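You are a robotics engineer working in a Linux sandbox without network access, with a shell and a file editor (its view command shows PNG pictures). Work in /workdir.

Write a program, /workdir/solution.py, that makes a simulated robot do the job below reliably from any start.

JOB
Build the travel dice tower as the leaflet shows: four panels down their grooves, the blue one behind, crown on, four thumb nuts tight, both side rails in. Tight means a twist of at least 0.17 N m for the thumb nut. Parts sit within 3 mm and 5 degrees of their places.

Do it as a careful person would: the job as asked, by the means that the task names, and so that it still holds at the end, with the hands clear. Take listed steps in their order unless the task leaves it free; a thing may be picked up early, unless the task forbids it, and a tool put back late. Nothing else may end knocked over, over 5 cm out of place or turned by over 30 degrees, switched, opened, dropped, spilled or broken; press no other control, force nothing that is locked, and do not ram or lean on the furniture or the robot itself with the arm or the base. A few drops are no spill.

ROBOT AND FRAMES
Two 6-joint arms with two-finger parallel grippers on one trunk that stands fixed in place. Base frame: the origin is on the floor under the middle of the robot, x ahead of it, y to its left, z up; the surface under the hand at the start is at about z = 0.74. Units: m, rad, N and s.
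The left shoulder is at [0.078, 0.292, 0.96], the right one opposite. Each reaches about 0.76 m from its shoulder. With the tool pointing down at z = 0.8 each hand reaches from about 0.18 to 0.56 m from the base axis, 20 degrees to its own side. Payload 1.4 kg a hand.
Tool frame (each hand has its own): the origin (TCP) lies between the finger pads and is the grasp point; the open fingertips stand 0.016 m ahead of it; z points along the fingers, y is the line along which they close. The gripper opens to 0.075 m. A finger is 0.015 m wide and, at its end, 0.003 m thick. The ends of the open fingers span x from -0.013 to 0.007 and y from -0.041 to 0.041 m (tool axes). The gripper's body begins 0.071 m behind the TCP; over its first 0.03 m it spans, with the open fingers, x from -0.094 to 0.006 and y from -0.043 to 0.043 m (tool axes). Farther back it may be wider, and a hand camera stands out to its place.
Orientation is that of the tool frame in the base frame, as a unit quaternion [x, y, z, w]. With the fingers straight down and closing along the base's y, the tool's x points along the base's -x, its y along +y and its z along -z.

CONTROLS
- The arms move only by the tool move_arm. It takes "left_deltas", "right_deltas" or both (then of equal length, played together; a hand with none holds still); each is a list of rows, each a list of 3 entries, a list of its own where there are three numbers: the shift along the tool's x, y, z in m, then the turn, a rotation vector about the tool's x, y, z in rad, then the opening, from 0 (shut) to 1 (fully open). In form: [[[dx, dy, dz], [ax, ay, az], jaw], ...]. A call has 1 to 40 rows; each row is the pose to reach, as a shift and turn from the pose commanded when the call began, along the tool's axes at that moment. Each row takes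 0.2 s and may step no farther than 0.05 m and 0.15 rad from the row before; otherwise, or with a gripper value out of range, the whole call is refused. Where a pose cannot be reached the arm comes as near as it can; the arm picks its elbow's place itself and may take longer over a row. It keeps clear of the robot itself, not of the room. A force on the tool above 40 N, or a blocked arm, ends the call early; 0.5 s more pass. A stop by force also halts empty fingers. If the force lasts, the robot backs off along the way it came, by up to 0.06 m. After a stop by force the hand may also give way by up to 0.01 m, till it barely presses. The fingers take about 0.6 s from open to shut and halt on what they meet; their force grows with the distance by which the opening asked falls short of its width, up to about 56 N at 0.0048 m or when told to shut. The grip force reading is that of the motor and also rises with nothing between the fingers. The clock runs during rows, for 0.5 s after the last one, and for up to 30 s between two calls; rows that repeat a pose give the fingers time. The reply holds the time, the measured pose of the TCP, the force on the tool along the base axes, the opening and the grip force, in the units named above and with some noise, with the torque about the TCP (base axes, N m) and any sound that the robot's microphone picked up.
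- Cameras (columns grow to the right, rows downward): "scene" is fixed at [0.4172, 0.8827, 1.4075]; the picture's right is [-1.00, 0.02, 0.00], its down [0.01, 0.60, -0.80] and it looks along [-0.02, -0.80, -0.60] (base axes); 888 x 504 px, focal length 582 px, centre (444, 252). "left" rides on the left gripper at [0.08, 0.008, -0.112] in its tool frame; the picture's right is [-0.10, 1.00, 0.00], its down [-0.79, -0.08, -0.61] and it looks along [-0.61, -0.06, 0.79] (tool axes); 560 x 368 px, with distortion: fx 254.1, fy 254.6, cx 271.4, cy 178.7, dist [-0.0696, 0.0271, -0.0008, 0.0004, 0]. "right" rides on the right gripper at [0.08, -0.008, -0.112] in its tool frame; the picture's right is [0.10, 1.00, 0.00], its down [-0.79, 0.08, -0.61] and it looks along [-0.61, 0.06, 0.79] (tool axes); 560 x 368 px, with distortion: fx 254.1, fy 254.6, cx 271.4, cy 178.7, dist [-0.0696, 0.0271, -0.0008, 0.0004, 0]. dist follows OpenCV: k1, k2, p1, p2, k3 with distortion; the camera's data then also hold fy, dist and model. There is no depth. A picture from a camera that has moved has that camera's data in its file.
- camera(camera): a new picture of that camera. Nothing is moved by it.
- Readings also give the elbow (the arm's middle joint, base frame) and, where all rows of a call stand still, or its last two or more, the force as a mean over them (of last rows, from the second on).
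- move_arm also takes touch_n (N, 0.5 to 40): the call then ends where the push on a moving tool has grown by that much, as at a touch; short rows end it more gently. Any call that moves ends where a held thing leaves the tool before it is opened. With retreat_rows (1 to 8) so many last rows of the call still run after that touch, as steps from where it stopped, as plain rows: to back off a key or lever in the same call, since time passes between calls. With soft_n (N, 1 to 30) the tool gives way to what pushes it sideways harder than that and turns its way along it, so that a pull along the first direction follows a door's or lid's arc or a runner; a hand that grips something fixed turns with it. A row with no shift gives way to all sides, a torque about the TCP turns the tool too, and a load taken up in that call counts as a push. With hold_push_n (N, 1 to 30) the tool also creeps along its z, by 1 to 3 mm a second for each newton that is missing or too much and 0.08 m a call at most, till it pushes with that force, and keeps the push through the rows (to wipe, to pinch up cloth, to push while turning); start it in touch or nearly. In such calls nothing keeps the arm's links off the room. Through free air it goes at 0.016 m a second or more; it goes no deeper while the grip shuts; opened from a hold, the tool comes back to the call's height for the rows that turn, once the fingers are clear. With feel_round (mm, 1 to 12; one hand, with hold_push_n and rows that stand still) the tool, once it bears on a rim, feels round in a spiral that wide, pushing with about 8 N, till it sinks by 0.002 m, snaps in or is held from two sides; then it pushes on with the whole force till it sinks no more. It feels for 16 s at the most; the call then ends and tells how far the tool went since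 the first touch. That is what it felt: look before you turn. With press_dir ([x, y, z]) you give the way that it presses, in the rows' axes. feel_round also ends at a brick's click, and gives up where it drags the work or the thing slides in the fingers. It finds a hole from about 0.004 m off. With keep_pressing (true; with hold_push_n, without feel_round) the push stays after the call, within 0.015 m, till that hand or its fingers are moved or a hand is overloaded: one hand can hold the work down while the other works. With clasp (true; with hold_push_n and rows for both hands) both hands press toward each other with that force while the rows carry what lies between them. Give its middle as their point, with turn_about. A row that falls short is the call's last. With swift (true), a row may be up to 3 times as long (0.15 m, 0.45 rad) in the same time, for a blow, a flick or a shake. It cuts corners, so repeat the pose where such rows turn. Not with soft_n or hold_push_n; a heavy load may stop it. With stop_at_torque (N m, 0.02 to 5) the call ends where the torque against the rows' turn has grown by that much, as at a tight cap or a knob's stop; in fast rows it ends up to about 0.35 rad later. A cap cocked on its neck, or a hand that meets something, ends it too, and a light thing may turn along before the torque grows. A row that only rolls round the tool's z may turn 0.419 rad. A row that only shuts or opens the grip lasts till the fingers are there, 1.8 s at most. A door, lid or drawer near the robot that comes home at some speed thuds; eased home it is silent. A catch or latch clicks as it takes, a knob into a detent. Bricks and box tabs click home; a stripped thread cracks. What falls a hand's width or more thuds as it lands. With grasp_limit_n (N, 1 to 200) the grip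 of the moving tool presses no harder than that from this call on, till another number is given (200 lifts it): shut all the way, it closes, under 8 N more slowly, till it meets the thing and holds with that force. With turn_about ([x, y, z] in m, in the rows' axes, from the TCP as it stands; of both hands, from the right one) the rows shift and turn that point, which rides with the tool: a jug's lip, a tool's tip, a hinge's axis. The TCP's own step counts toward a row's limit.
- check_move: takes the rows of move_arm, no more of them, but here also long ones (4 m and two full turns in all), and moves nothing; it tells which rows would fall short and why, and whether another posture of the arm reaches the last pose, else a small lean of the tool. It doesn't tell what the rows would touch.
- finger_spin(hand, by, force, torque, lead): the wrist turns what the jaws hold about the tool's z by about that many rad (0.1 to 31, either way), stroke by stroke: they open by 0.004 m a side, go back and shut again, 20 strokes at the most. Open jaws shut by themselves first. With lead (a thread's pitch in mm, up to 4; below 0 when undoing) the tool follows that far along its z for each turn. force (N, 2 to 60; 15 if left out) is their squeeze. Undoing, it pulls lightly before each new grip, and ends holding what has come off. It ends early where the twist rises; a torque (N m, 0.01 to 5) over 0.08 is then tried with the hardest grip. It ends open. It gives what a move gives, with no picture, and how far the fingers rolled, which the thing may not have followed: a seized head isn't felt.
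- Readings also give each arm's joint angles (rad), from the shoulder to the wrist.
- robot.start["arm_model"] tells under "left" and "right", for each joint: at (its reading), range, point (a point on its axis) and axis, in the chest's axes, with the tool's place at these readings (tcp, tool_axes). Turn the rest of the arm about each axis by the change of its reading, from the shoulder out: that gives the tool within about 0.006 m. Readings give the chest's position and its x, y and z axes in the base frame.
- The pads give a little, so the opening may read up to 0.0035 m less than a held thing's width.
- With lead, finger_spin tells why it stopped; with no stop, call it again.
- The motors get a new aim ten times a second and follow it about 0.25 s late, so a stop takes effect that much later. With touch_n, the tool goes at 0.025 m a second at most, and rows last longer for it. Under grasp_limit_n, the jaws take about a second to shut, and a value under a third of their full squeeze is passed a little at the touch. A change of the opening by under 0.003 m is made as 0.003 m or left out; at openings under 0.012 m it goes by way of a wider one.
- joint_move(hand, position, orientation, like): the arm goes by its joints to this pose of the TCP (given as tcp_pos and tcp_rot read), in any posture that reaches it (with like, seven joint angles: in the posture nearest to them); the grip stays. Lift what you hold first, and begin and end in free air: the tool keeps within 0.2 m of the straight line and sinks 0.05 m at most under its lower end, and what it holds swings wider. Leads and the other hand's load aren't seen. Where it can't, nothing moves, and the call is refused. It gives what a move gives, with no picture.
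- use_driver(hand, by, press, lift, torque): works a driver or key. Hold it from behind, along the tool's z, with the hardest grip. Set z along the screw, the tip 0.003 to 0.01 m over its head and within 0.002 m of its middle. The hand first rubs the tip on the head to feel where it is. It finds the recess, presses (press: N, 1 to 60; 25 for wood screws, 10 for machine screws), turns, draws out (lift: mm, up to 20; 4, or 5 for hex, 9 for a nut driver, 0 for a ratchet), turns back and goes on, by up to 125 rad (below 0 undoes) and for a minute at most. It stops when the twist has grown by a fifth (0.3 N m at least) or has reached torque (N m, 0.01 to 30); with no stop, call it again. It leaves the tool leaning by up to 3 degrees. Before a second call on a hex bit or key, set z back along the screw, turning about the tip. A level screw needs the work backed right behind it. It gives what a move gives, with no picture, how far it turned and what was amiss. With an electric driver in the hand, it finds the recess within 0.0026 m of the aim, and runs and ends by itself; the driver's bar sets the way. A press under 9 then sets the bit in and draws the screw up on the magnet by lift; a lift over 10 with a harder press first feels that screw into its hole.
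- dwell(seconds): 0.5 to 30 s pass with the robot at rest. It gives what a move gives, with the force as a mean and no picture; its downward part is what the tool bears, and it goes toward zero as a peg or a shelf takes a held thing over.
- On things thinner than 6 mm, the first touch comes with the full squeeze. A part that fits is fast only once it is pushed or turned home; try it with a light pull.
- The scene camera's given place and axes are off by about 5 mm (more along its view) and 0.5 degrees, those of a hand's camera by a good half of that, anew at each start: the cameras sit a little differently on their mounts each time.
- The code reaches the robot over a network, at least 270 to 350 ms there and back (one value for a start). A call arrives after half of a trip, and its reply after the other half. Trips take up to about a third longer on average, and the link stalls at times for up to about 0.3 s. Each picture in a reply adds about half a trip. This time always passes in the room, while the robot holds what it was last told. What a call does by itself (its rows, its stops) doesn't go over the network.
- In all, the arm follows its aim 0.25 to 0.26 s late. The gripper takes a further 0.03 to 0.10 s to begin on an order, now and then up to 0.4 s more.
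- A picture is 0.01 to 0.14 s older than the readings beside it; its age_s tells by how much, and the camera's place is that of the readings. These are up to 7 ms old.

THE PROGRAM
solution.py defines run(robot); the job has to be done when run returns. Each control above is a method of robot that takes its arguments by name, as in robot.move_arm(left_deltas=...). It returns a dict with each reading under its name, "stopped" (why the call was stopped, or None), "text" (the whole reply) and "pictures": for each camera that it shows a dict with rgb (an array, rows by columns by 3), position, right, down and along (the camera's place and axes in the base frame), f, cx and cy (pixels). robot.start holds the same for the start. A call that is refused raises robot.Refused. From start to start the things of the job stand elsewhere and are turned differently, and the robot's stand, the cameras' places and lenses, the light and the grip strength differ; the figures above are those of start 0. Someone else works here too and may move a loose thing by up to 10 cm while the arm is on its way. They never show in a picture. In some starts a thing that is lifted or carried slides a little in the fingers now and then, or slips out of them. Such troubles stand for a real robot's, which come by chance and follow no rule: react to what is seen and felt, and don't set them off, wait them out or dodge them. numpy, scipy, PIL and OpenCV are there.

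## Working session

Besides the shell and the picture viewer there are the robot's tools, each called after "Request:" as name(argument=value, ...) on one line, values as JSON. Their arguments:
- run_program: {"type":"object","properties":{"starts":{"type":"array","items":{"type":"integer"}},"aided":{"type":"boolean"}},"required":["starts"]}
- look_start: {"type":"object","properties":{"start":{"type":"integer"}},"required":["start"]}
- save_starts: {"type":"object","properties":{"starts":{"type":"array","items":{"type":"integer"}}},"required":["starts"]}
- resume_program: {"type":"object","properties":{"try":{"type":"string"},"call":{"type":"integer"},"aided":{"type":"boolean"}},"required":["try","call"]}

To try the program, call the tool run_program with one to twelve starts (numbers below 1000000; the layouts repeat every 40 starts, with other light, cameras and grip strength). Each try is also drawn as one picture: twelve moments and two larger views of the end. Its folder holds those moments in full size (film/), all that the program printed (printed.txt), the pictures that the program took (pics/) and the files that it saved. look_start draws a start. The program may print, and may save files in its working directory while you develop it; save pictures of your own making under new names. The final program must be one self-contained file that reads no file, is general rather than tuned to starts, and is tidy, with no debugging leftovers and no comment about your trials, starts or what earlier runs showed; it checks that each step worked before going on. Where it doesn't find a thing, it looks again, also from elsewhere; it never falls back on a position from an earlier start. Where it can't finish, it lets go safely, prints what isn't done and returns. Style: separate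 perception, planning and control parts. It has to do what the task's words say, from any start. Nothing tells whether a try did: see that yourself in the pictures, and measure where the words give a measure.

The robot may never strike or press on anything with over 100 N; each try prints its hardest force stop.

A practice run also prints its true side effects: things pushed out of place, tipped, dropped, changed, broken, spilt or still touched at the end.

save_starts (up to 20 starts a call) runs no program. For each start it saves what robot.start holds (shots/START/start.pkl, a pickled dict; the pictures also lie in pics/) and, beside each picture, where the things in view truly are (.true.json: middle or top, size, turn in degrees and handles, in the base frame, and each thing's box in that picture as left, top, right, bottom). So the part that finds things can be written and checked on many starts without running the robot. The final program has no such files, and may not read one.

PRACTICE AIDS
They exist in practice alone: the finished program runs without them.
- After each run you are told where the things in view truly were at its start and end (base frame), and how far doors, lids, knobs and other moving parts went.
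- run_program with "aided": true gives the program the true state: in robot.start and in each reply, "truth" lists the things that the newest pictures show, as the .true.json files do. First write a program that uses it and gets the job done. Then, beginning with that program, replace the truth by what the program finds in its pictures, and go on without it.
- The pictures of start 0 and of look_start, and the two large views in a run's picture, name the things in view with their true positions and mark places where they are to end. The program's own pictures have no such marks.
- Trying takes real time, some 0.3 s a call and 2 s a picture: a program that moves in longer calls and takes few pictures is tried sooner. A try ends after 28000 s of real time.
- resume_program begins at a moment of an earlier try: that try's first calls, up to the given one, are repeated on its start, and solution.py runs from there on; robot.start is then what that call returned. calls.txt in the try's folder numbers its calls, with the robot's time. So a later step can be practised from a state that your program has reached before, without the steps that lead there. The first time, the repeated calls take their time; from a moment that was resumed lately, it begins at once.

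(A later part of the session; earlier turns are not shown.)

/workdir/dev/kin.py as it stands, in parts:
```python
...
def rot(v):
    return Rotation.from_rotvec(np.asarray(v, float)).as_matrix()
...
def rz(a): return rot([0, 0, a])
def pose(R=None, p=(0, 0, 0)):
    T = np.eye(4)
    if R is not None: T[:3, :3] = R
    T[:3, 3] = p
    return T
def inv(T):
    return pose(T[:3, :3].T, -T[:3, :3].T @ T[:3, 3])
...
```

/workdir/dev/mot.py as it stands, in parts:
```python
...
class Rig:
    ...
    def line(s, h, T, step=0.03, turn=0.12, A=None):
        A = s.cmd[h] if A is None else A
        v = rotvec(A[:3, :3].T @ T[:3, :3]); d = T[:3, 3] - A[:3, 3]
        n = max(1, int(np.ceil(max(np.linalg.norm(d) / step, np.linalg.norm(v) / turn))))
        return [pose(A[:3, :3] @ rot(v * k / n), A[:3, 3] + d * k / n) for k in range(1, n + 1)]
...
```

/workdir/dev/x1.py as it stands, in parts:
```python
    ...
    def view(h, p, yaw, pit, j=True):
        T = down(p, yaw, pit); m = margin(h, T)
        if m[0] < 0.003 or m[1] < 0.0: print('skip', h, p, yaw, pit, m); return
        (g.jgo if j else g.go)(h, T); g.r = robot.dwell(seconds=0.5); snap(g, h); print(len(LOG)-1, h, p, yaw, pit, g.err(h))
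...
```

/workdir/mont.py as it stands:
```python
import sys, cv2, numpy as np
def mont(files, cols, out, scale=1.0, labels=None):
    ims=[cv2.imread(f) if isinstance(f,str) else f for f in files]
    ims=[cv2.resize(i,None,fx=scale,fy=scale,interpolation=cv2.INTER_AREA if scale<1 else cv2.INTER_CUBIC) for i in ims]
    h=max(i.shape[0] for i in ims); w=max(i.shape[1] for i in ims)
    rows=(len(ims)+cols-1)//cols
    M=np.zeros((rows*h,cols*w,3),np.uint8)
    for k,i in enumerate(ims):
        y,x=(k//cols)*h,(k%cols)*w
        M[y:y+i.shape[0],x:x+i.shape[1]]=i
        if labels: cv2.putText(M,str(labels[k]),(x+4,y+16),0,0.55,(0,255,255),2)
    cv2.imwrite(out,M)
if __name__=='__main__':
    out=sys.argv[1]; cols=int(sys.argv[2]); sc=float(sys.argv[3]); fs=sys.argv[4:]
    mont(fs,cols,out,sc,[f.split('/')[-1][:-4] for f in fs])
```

Request:
run_program(starts=[11])

```text
start 11: the program ran to its end; ended at 106 s after 76 calls; force stops 0; side effects: none; picture: runs/005_start11/film.png
truly, at the start (base frame, m): tower frame middle [0.331, -0.025, 0.827], turned -159.0 degrees; short yellow panel middle [0.261, 0.297, 0.798], turned -91.0 degrees; clear panel middle [0.285, 0.181, 0.815], turned -91.0 degrees; blue panel middle [0.372, 0.296, 0.815], turned -91.0 degrees; tall red panel middle [0.345, 0.18, 0.814], turned -91.0 degrees; square crown middle [0.361, -0.26, 0.752], turned -85.0 degrees; side rail middle [0.28, -0.383, 0.761], turned -85.0 degrees; side rail middle [0.269, -0.258, 0.761], turned -85.0 degrees; thumb nut middle [0.409, -0.355, 0.753], turned -85.0 degrees; thumb nut middle [0.414, -0.411, 0.753], turned -85.0 degrees; thumb nut middle [0.351, -0.361, 0.753], turned -85.0 degrees; thumb nut middle [0.356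, -0.416, 0.753], turned -85.0 degrees; fittings tray middle [0.344, -0.314, 0.746], turned -85.0 degrees; panel stand middle [0.316, 0.238, 0.753], turned -91.0 degrees; travel tower leaflet middle [0.596, -0.265, 0.873], turned -90.0 degrees
truly, at the end (base frame, m): tower frame middle [0.331, -0.025, 0.827], turned -159.0 degrees; short yellow panel middle [0.261, 0.297, 0.798], turned -91.0 degrees; clear panel middle [0.285, 0.181, 0.815], turned -91.0 degrees; blue panel middle [0.372, 0.296, 0.815], turned -91.0 degrees; tall red panel middle [0.345, 0.18, 0.814], turned -91.0 degrees; square crown middle [0.361, -0.26, 0.752], turned -85.0 degrees; side rail middle [0.28, -0.383, 0.761], turned -85.0 degrees; side rail middle [0.269, -0.258, 0.761], turned -85.0 degrees; thumb nut middle [0.409, -0.355, 0.753], turned -85.0 degrees; thumb nut middle [0.414, -0.411, 0.753], turned -85.0 degrees; thumb nut middle [0.351, -0.361, 0.753], turned -85.0 degrees; thumb nut middle [0.356, -0.416, 0.753], turned -85.0 degrees; panel stand middle [0.316, 0.238, 0.753], turned -91.0 degrees; fittings tray middle [0.344, -0.314, 0.746], turned -85.0 degrees; red t-shirt middle [0.544, 0.526, 0.79], its own corners (two of the hem, then the upper outer ends) [[0.501, 0.428, 0.746], [0.519, 0.46, 0.745], [0.584, 0.43, 0.774], [0.569, 0.43, 0.748]], the middle of its top edge [0.566, 0.584, 0.823], 12% lying open; washing basket middle [0.55, 0.53, 0.782], turned 180.0 degrees
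right [0.535, -0.16, 0.94] 0 0.6 (array([-0.1, -2.2, -1.2]), array([0.11, 0.08, 0.03]))
1 right [0.535, -0.27, 0.94] 0 0.6 (array([-0.9, -1.8, -3.7]), array([-0.18,  0.44, -0.18]))
2 right [0.535, -0.38, 0.94] 0 0.6 (array([-0.4,  0.5,  0.1]), array([-0.22, -0.28, -0.07]))
3 right [0.48, -0.38, 0.86] 0 0.55 (array([-0.2,  1.6, -1.2]), array([-0.03,  0.41,  0.11]))
4 right [0.48, -0.27, 0.86] 0 0.55 (array([ 1.1,  1.5, -3.2]), array([-0.09,  0.19,  0.33]))
5 right [0.48, -0.16, 0.86] 0 0.55 (array([-0.4,  0.2,  0.4]), array([0.13, 0.08, 0.39]))
6 right [0.4, -0.26, 0.8] 0 0.0 (array([ 0.3, -0.6,  1.5]), array([-0.11, -0.11,  0.11]))
7 right [0.38, -0.385, 0.79] 0 0.0 (array([-0.5, -0.3,  0.2]), array([-0.34,  0.34, -0.11]))
8 right [0.31, -0.37, 0.81] 0 0.1 (array([-0.5,  0.8,  1.3]), array([-0.35,  0.23,  0.21]))
9 right [0.3, -0.33, 0.82] 1.2 0.3 (array([ 0.3, -1.7, -0.8]), array([-0.31, -0.01, -0.11]))
10 right [0.3, -0.25, 0.95] 0.3 0.0 (array([-2. , -0.6, -1.6]), array([-0.02,  0.11,  0.06]))
11 right [0.33, -0.12, 0.95] 1.2 0.0 (array([ -2.2, -29.8,   0.9]), array([-0.44, -0.16, -9.42]))
12 left [0.33, 0.03, 0.95] -0.6 0 (array([-0.9,  1. ,  2.3]), array([-0.11,  0.03,  0.08]))
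13 left [0.385, -0.005, 0.94] 0.37 0 (array([-0.3, -0.2,  1.4]), array([-0.18, -0.27, -0.47]))
skip left [0.385, -0.005, 0.94] -0.4 0.05 (0.009171683235924322, np.float64(-0.007830501720107685))
skip left [0.385, -0.005, 0.94] -1.2 0 (0.001005121097971906, np.float64(-0.17268819411341174))
14 left [0.37, -0.005, 0.94] -2.0 0 (array([ 0.9,  0.7, -2.6]), array([0.45, 0.15, 0.  ]))
15 left [0.34, -0.02, 0.94] -2.6 0 (array([ 1.4,  0.5, -1.5]), array([0.16, 0.28, 0.54]))
16 left [0.3, -0.04, 0.94] -1.2 0 (array([1.2, 1.1, 1.4]), array([-0.35,  0.1 , -0.21]))
17 left [0.28, -0.045, 0.94] 0.37 0 (array([-2. ,  0.6, -0.8]), array([ 0.18,  0.27, -0.22]))
18 left [0.27, -0.05, 0.82] 0.37 0 (array([12.1, -2.7, 48.1]), array([-0.64, -4.67, -0.45]))
19 left [0.27, -0.05, 0.82] 0.37 0.3 (array([10.2, -0.2, 18.4]), array([ 0.13, -3.28, -0.29]))
20 left [0.27, -0.05, 0.9] 0.37 0.3 (array([ 2.2,  1.3, -2. ]), array([ 0.5 , -0.26, -0.27]))
21 left [0.27, -0.05, 0.96] 0.37 0.1 (array([-0.1,  1.2,  0.9]), array([-0.21, -0.26,  0.03]))
22 left [0.33, 0.24, 0.95] 0 0 (array([ 0.4, -0.5, -1.7]), array([0.34, 0.11, 0.  ]))
23 left [0.33, 0.24, 0.93] 1.5 0 (array([ 0.4, -0.1, -0.5]), array([ 0.08, -0.08, -0.24]))
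24 left [0.33, 0.24, 0.93] -1.5 0 (array([-1.2,  0.6, -0.2]), array([0.  , 0.  , 0.16]))
```

```bash
cd /workdir; cat > sh.py <<'E'
import sys,pickle,cv2,numpy as np
from mont import mont
# usage: sh.py run cols scale idx... [crop=x0,y0,x1,y1] [flip] [gamma]
run=sys.argv[1]; cols=int(sys.argv[2]); sc=float(sys.argv[3])
import glob
run=glob.glob(f'runs/{int(run):03d}_*')[0]
L=pickle.load(open(run+'/log.pkl','rb'))
idx=[int(a) for a in sys.argv[4:] if a.lstrip('-').isdigit()]
crop=[list(map(int,a[5:].split(','))) for a in sys.argv if a.startswith('crop=')]
ims=[]
for i in idx:
    im=L[i]['pic']['rgb'][:,:,::-1]
    if crop: x0,y0,x1,y1=crop[0]; im=im[y0:y1,x0:x1]
    if 'flip' in sys.argv: im=im[::-1,::-1]
    if 'gamma' in sys.argv: im=(255*(im/255.)**0.6).astype(np.uint8)
    ims.append(np.ascontiguousarray(im))
mont(ims,cols,'v/m.png',sc,[f"{i} {L[i]['tag']}" for i in idx])
E
python3 sh.py 5 3 1.6 0 1 2 5 4 3 crop=80,0,480,260 flip
```

```text
(no output)
```

View /workdir/v/m.png

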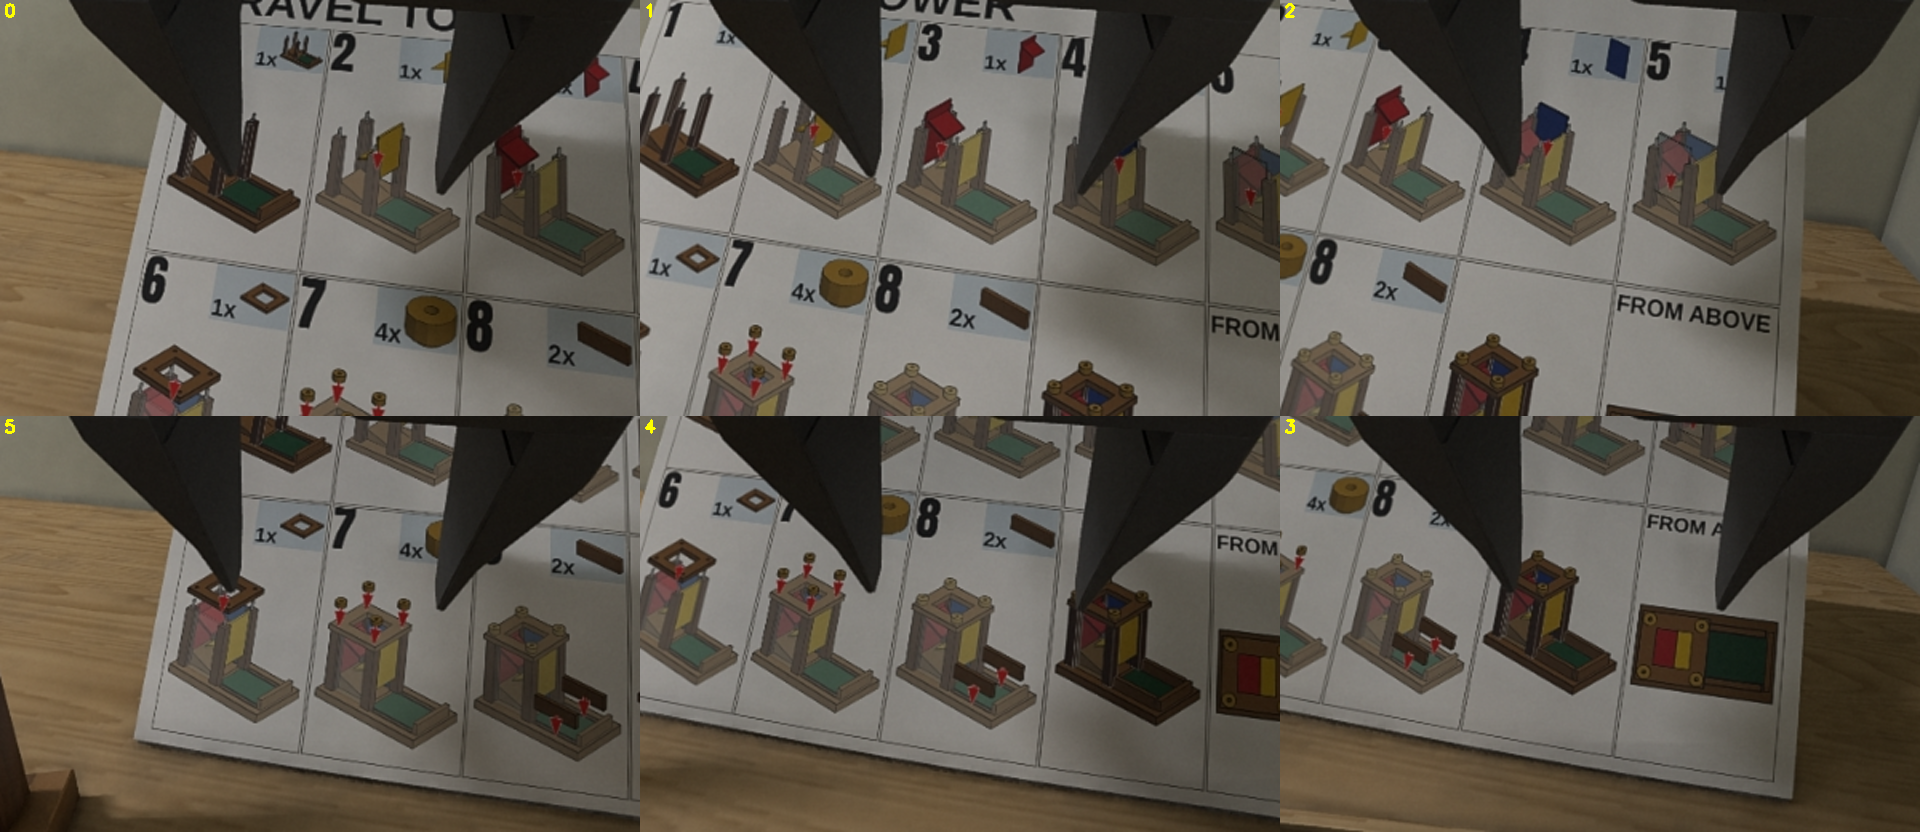

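```bash
cd /workdir; python3 sh.py 5 3 1.6 12 13 14 15 16 17 19 20 21 crop=80,0,480,280 flip gamma
```

```text
(no output)
```

View /workdir/v/m.png

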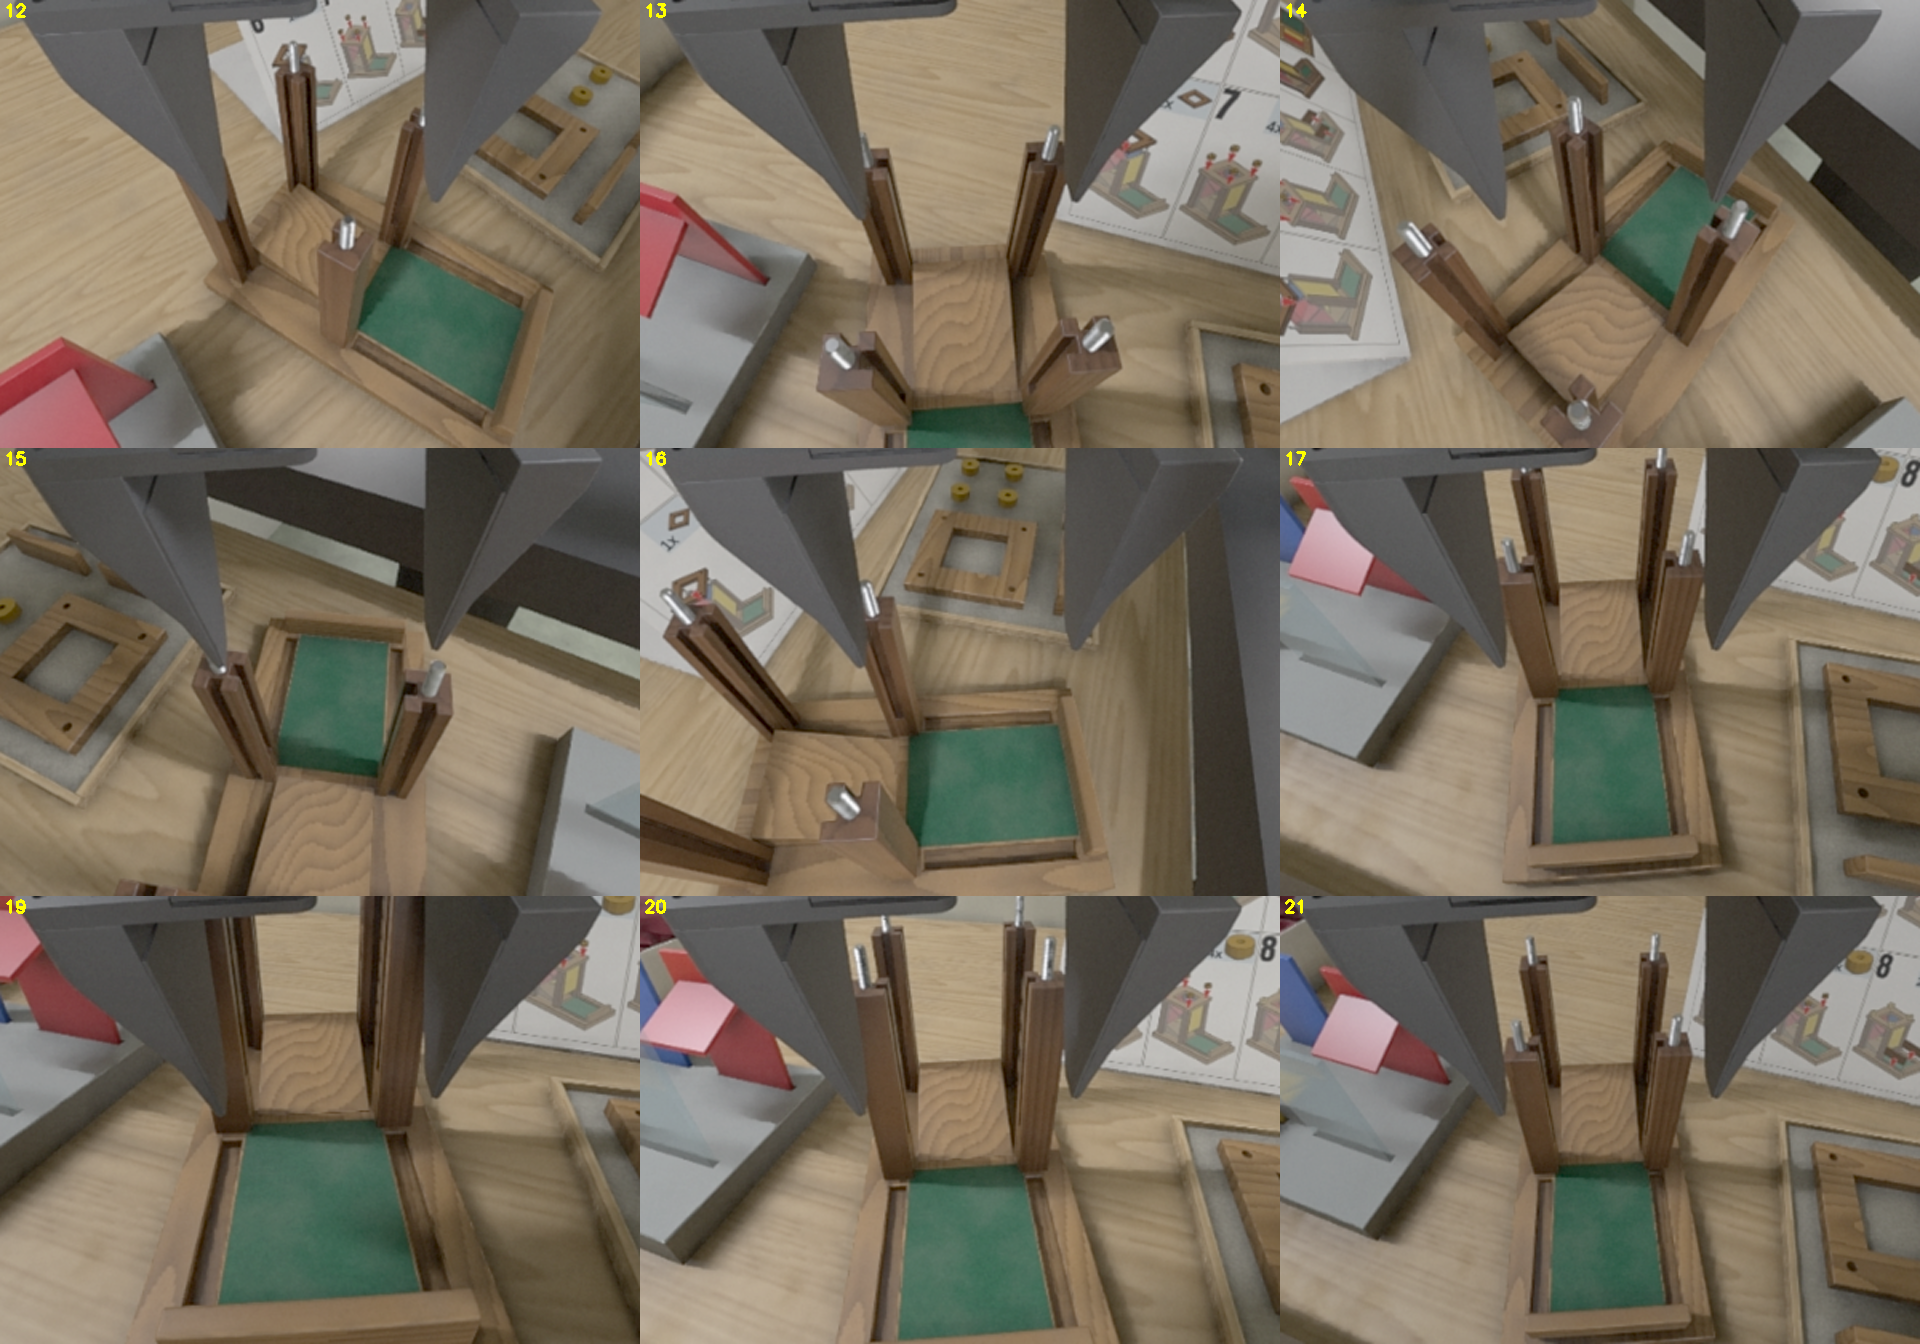

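```bash
cd /workdir; python3 -c "
import pickle,cv2,numpy as np
from mont import mont
L=pickle.load(open('runs/005_start11/log.pkl','rb'))
def c(i,x,y,r=40):
    im=L[i]['pic']['rgb'][::-1,::-1,::-1]
    X=int(x/1.6)+80;Y=int(y/1.6)+88
    return np.ascontiguousarray((255*(im[Y-r:Y+r,X-r:X+r]/255.)**0.6).astype(np.uint8))
mont([c(13,210,370),c(13,450,350),c(14,150,250),c(14,450,225),c(14,300,380),c(15,230,240),c(15,420,240),c(16,210,370)],4,'v/a.png',6)
"; python3 sh.py 5 3 1.6 6 7 8 9 22 23 crop=80,0,480,280 flip gamma
```

```text
(no output)
```

View /workdir/v/a.png

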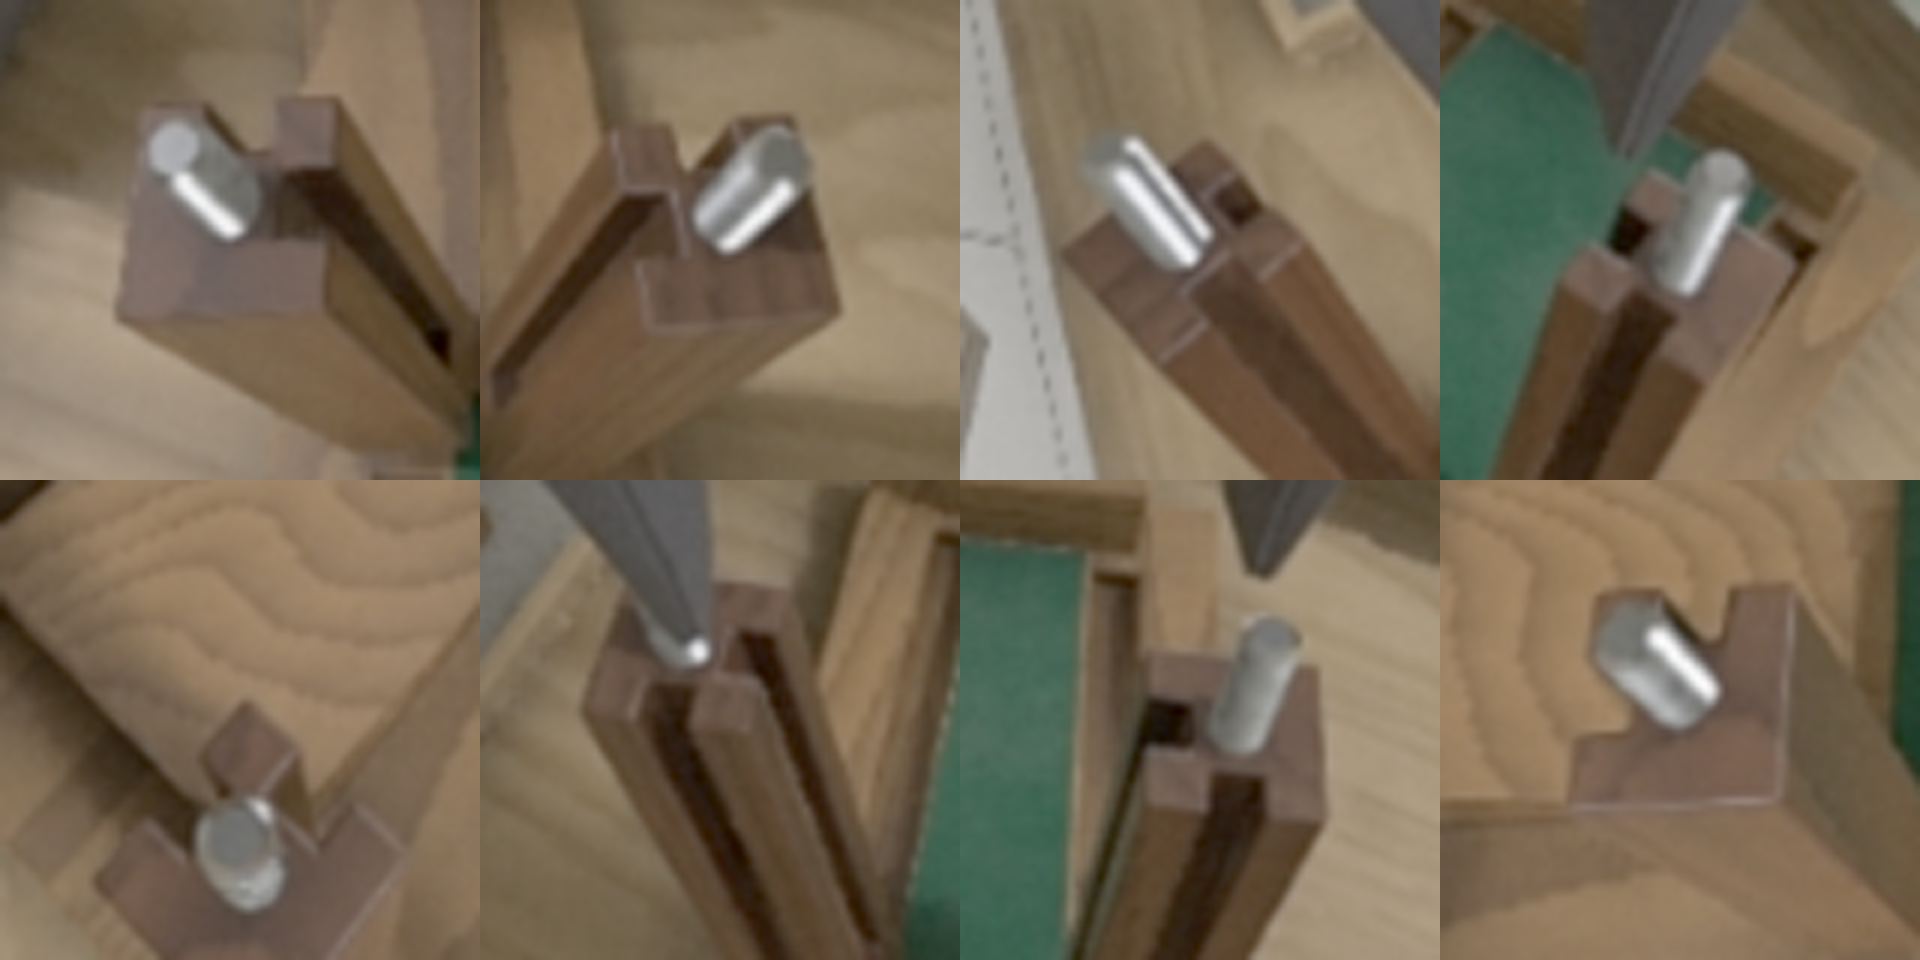

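View /workdir/v/m.png

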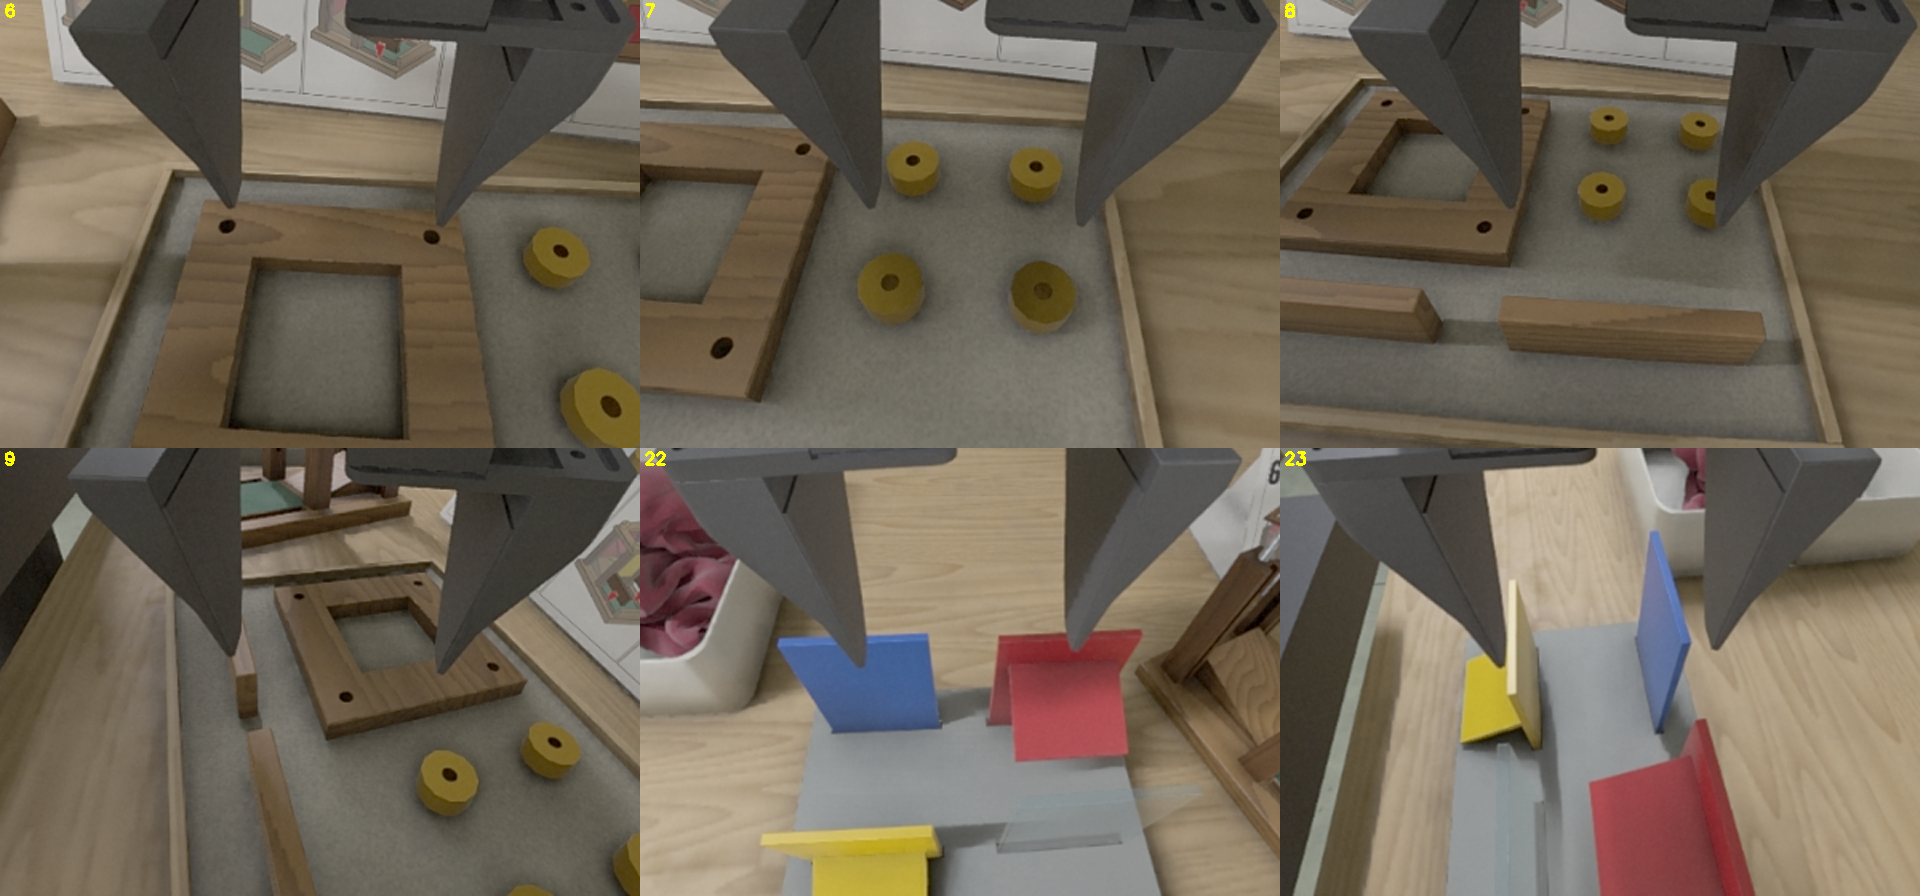

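```bash
cd /workdir
cat > dev/vis.py <<'E'
class View:
    """One picture with its lens; T is the camera's pose."""
    def __init__(self, pic):
        self.rgb = np.asarray(pic['rgb'])
        self.h, self.w = self.rgb.shape[:2]
        self.f = np.array([pic['f'], pic.get('fy', pic['f'])], float)
        self.c = np.array([pic['cx'], pic['cy']], float) - 0.5
        self.dist = np.array(pic.get('dist', np.zeros(5)), float)
        u, _, vt = np.linalg.svd(np.column_stack([pic['right'], pic['down'], pic['along']]))
        self.T = pose(u @ vt, pic['position'])
        self.tone = np.sqrt(self.rgb.astype(np.float32) / 255.0)
        self.tone *= 0.65 / np.median(self.tone[: self.h // 2])
    def project(self, P):
        z = np.maximum(P[..., 2], 1e-3)
        x, y = P[..., 0] / z, P[..., 1] / z
        k1, k2, p1, p2, k3 = self.dist
        r2 = np.minimum(x * x + y * y, 4.0)
        g = 1 + r2 * (k1 + r2 * (k2 + r2 * k3))
        return np.stack([x * g + 2 * p1 * x * y + p2 * (r2 + 2 * x * x), y * g + p1 * (r2 + 2 * y * y) + 2 * p2 * x * y], -1) * self.f + self.c
    def rays(self, uv):
        K = np.array([[self.f[0], 0, self.c[0]], [0, self.f[1], self.c[1]], [0, 0, 1]])
        n = cv2.undistortPoints(np.asarray(uv, np.float64).reshape(-1, 1, 2), K, self.dist).reshape(-1, 2)
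        return np.column_stack([n, np.ones(len(n))])
    def inside(self, uv, pad=3):
        return (uv[..., 0] > pad) & (uv[..., 0] < self.w - 1 - pad) & (uv[..., 1] > pad) & (uv[..., 1] < self.h - 1 - pad)
def apply(T, P):
    return P @ T[:3, :3].T + T[:3, 3]
def box(x, y, z, T=None):
    """A box as (pose of its middle, half sizes)."""
    lo, hi = np.array([min(x), min(y), min(z)]), np.array([max(x), max(y), max(z)])
    B = pose(None, (lo + hi) / 2)
    return (B if T is None else T @ B), (hi - lo) / 2
class Shape:
    def __init__(self, boxes, step=0.003, lines=(), rings=(), rods=(), hidden=(), clear=False, keep=None):
        self.boxes = list(boxes) + list(hidden); self.clear = clear
        self.Rb = np.array([b[0][:3, :3] for b in self.boxes]).reshape(-1, 3, 3)
        self.pb = np.array([b[0][:3, 3] for b in self.boxes]).reshape(-1, 3)
        self.hb = np.array([b[1] for b in self.boxes]).reshape(-1, 3)
        self.rods = rods
        P, D, U, V = [], [], [], []
        self.counts = []
        def count(length):
            n = keep.counts[len(self.counts)] if keep else max(2, int(length / step))
            self.counts.append(n); return n
        for T, h in boxes:
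            for a in range(3):
                b, c = (a + 1) % 3, (a + 2) % 3
                n = count(2 * h[a])
                t = ((np.arange(n) + 0.5) / n * 2 - 1) * h[a]
                for sb in (-1, 1):
                    for sc in (-1, 1):
                        L = np.zeros((n, 3)); L[:, a] = t; L[:, b] = sb * h[b]; L[:, c] = sc * h[c]
                        P.append(apply(T, L))
                        for out, v in ((D, T[:3, a]), (U, sb * T[:3, b]), (V, sc * T[:3, c])):
                            out.append(np.tile(v, (n, 1)))
        if P:
            P, D, U, V = (np.vstack(a) for a in (P, D, U, V))
            if keep: self.real = keep.real
            else:
                e = 2e-4
                q = [self.contains(P + e * (a * U + b * V)) for a, b in ((1, -1), (-1, 1), (1, 1))]
                self.real = ~(q[0] | q[1] | q[2]) | ((q[0] ^ q[1]) & q[2])
            P, D = [P[self.real]], [D[self.real]]
        for a, b in lines:
            a, b = np.array(a, float), np.array(b, float)
            n = count(np.linalg.norm(b - a))
            P.append(a + np.outer((np.arange(n) + 0.5) / n, b - a)); D.append(np.tile((b - a) / np.linalg.norm(b - a), (n, 1)))
        for c, r, n in rings:
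            t = np.arange(n) * 2 * np.pi / n
            P.append(np.array(c) + r * np.column_stack([np.cos(t), np.sin(t), 0 * t])); D.append(np.column_stack([-np.sin(t), np.cos(t), 0 * t]))
        self.P, self.D = np.vstack(P), np.vstack(D)
    def local(self, P):
        return np.einsum('nbi,bij->nbj', P[:, None, :] - self.pb, self.Rb)
    def contains(self, P):
        return (np.abs(self.local(P)) < self.hb).all(2).any(1)
    def blocks(self, eye, P, slack=4e-4):
        """Which of the points are hidden from the eye (all in the shape's axes)."""
        if not len(self.boxes): return np.zeros(len(P), bool)
        o = self.local(eye[None])
        d = self.local(P) - o
        d[np.abs(d) < 1e-9] = 1e-9
        h = self.hb - 5e-5
        a, b = (-h - o) / d, (h - o) / d
        t0, t1 = np.minimum(a, b).max(2), np.maximum(a, b).min(2)
        end = 1 - slack / np.linalg.norm(P - eye, axis=1)[:, None]
        return ((t0 < t1) & (t0 < end) & (t1 > 0)).any(1)
    def edges(self, eye):
        P, D = [self.P], [self.D]
        for (x, y), r, z0, z1, n in self.rods:
            v = eye[:2] - (x, y); dist = np.linalg.norm(v); a0 = math.atan2(v[1], v[0]); da = math.acos(min(r / dist, 1))
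            for a in (a0 - da, a0 + da):
                P.append(np.column_stack([np.full(n, x + r * math.cos(a)), np.full(n, y + r * math.sin(a)), np.linspace(z0, z1, n)]))
                D.append(np.tile([0, 0, 1.0], (n, 1)))
        return np.vstack(P), np.vstack(D)
def profiles(view, uv, tan, reach):
    """Strength of the colour step across each edge point, at half-pixel steps."""
    nrm = np.column_stack([-tan[:, 1], tan[:, 0]])
    s = np.arange(-2 * reach - 2, 2 * reach + 3) * 0.5
    acc = 0
    for t in (-1.2, 0, 1.2):
        X = (uv[:, None, :] + s[None, :, None] * nrm[:, None, :] + t * tan[:, None, :]).astype(np.float32)
        acc = acc + cv2.remap(view.tone, X[..., 0], X[..., 1], cv2.INTER_CUBIC, borderMode=cv2.BORDER_REPLICATE)
    g = (acc[:, 2:] - acc[:, :-2]) / 3
    grey = g.mean(2, keepdims=True)
    return np.sqrt(3 * grey[..., 0] ** 2 + 4 * ((g - grey) ** 2).sum(2)), s[1:-1], nrm
def match(view, uv, tan, reach, floor=0.02):
    """Offset of the best edge along the normal, its weight and the normal."""
    m, s, nrm = profiles(view, uv, tan, reach)
    c = m[:, 1:-1]
    peak = (c >= m[:, :-2]) & (c > m[:, 2:]) & (c > floor)
    score = np.where(peak, np.sqrt(c) * np.exp(-0.5 * (s[1:-1] / (0.6 * reach)) ** 2), 0)
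    k = score.argmax(1); i = np.arange(len(uv))
    a, b, d = m[i, k], m[i, k + 1], m[i, k + 2]
    off = s[k + 1] + 0.25 * np.clip((a - d) / np.minimum(a - 2 * b + d, -1e-6), -1, 1)
    return off, np.where(score[i, k] > 0, np.minimum(b / 0.1, 1.0), 0), nrm
E
cat > dev/cal.py <<'E'
exec(open('/workdir/dev/kin.py').read()); exec(open('/workdir/dev/vis.py').read())
import pickle, glob, sys
sys.path.insert(0,'/workdir')
from mont import mont
np.set_printoptions(precision=4,suppress=True,linewidth=170)
def load(run): return pickle.load(open(glob.glob(f'/workdir/runs/{run:03d}_*')[0]+'/log.pkl','rb'))
def twist(x): return pose(rot(x[3:6]), x[:3])
def draw(view, items, sc=3, crop=None, gamma=0.6):
    im=(255*(view.rgb[:,:,::-1]/255.)**gamma).astype(np.uint8)
    im=cv2.resize(im,None,fx=sc,fy=sc,interpolation=cv2.INTER_CUBIC)
    for uv,col in items:
        for u,v in (uv+0.5)*sc-0.5:
            if abs(u)<9999 and abs(v)<9999: cv2.circle(im,(int(round(u*16)),int(round(v*16))),14,col,-1,cv2.LINE_AA,4)
    if crop: im=im[crop[1]*sc:crop[3]*sc,crop[0]*sc:crop[2]*sc]
    return np.ascontiguousarray(im[::-1,::-1])
E
cat > dev/t.py <<'E'
exec(open('/workdir/dev/cal.py').read())
L=load(5)
# hand-clicked points in the flipped 1.6x montage -> triangulate with a small bundle
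def px(x,y,cell): 
    x-=640*(cell%3); y-=448*(cell//3)
    return np.array([559-(80+(x+.5)/1.6-.5), 279-((y+.5)/1.6-.5)])
idx=[12,13,14,15,16,17,19,20,21]
# names: s(ab) stud tops a: f=felt side,r=rear ; b: p=+y, m=-y ; felt corners near posts fp/fm, far ep/em
obs={12:dict(srp=(293,45),sfm=(345,222),fp=(397,248),ep=(522,310),em=(490,406)),
13:dict(sfm=(835,347),sfp=(1104,325),srp=(1053,128)),
14:dict(sfp=(1574,101),srp=(1409,229),sfm=(1738,206),srm=(1578,414),ep=(1677,167)),
15:dict(sfm=(436,667),ep=(299,635),em=(389,641)),
16:dict(srp=(668,594),sfp=(867,585),sfm=(834,793),ep=(1057,725),em=(1078,835),fp=(911,735),fm=(908,846)),
17:dict(sfm=(1508,542),sfp=(1689,534),fm=(1555,689),fp=(1648,686)),
20:dict(sfm=(858,949),sfp=(1049,940),srm=(883,917),fm=(910,1167),fp=(1020,1163)),
21:dict(sfm=(1517,1023),sfp=(1676,1018),srm=(1529,938),srp=(1655,937),fm=(1561,1165),fp=(1655,1163))}
from scipy.optimize import least_squares
V={i:View(L[i]['pic']) for i in obs}
F=pose(rz(np.radians(-159)),[0.331,-0.025,0.74])
def pts(p):
    xf,a,x0,x1,w,z=p
    return dict(sfp=(xf,a,.174),sfm=(xf,-a,.174),srp=(xf-2*a,a,.174),srm=(xf-2*a,-a,.174),fp=(x0,w,z),fm=(x0,-w,z),ep=(x1,w,z),em=(x1,-w,z))
def res(x):
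    P=pts(x[:6]); r=[]
    for k,i in enumerate(obs):
        e=x[6+6*k:12+6*k]
        C=inv(V[i].T@twist(e))@F
        for n,(u,v) in obs[i].items(): r+=list(V[i].project(apply(C,np.array(P[n])))-px(u,v,idx.index(i)))
        r+=list(e/np.array([.01]*3+[.08]*3))
    return np.array(r)
x=np.r_[-0.01,0.045,0,0.1,0.035,0.02,np.zeros(6*len(obs))]
s=least_squares(res,x); print(s.x[:6],np.sqrt(np.mean(s.fun**2)))
print(s.x[6:].reshape(-1,6)*np.array([1000]*3+[57.3]*3))
pickle.dump({i:inv(V[i].T@twist(s.x[6+6*k:12+6*k]))@F for k,i in enumerate(obs)},open('/workdir/dev/C0.pkl','wb'))
E
python3 dev/t.py
```

```text
[-0.0186  0.0454 -0.0151  0.087   0.0359  0.0304] 0.7978148905866135
[[ -2.7325  -4.4139   2.1682  -2.3079   1.3848  -2.2598]
 [ -3.7727   6.7687   0.3955   0.2829   0.5012  -1.3969]
 [ -1.9871  -7.3233  -5.7188  -1.0958   1.4867  -1.3812]
 [-11.5845  -5.1922   1.6441   0.1489   2.5583   0.5258]
 [ -0.8889  -8.7473   1.2746  -2.4014   2.0574  -1.2523]
 [ -2.3184  -5.576    1.0521  -2.5735   0.0037  -1.9219]
 [ -5.2744 -14.8321   3.2429  -4.4581   1.0059  -1.2696]
 [-10.7191  -3.3619   5.9574  -1.5414   2.2809  -0.9496]]
```

```bash
cd /workdir && cat > dev/t.py <<'E'
exec(open('/workdir/dev/cal.py').read())
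L=load(5); C0=pickle.load(open('/workdir/dev/C0.pkl','rb'))
def rect(i,z,x=(-0.135,0.135),y=(-0.08,0.08),s=3400):
    v=View(L[i]['pic'])
    X,Y=np.meshgrid(np.arange(x[0],x[1],1/s),np.arange(y[1],y[0],-1/s))
    uv=v.project(apply(C0[i],np.stack([X,Y,0*X+z],-1))).astype(np.float32)
    im=cv2.remap((255*(v.rgb[:,:,::-1]/255.)**0.6).astype(np.uint8),uv[...,0],uv[...,1],cv2.INTER_CUBIC)
    for g in np.arange(-0.12,0.121,0.02):
        u=int((g-x[0])*s); cv2.line(im,(u,0),(u,12),(0,0,255),1); cv2.putText(im,str(round(g*1000)),(u-10,26),0,0.4,(0,0,255))
        for h in np.arange(-0.06,0.061,0.02): cv2.circle(im,(u,int((y[1]-h)*s)),1,(255,0,0),-1)
    return im
mont([rect(i,0.028) for i in (16,12,15,21)],2,'/workdir/v/m.png')
E
python3 dev/t.py
```

```text
(no output)
```

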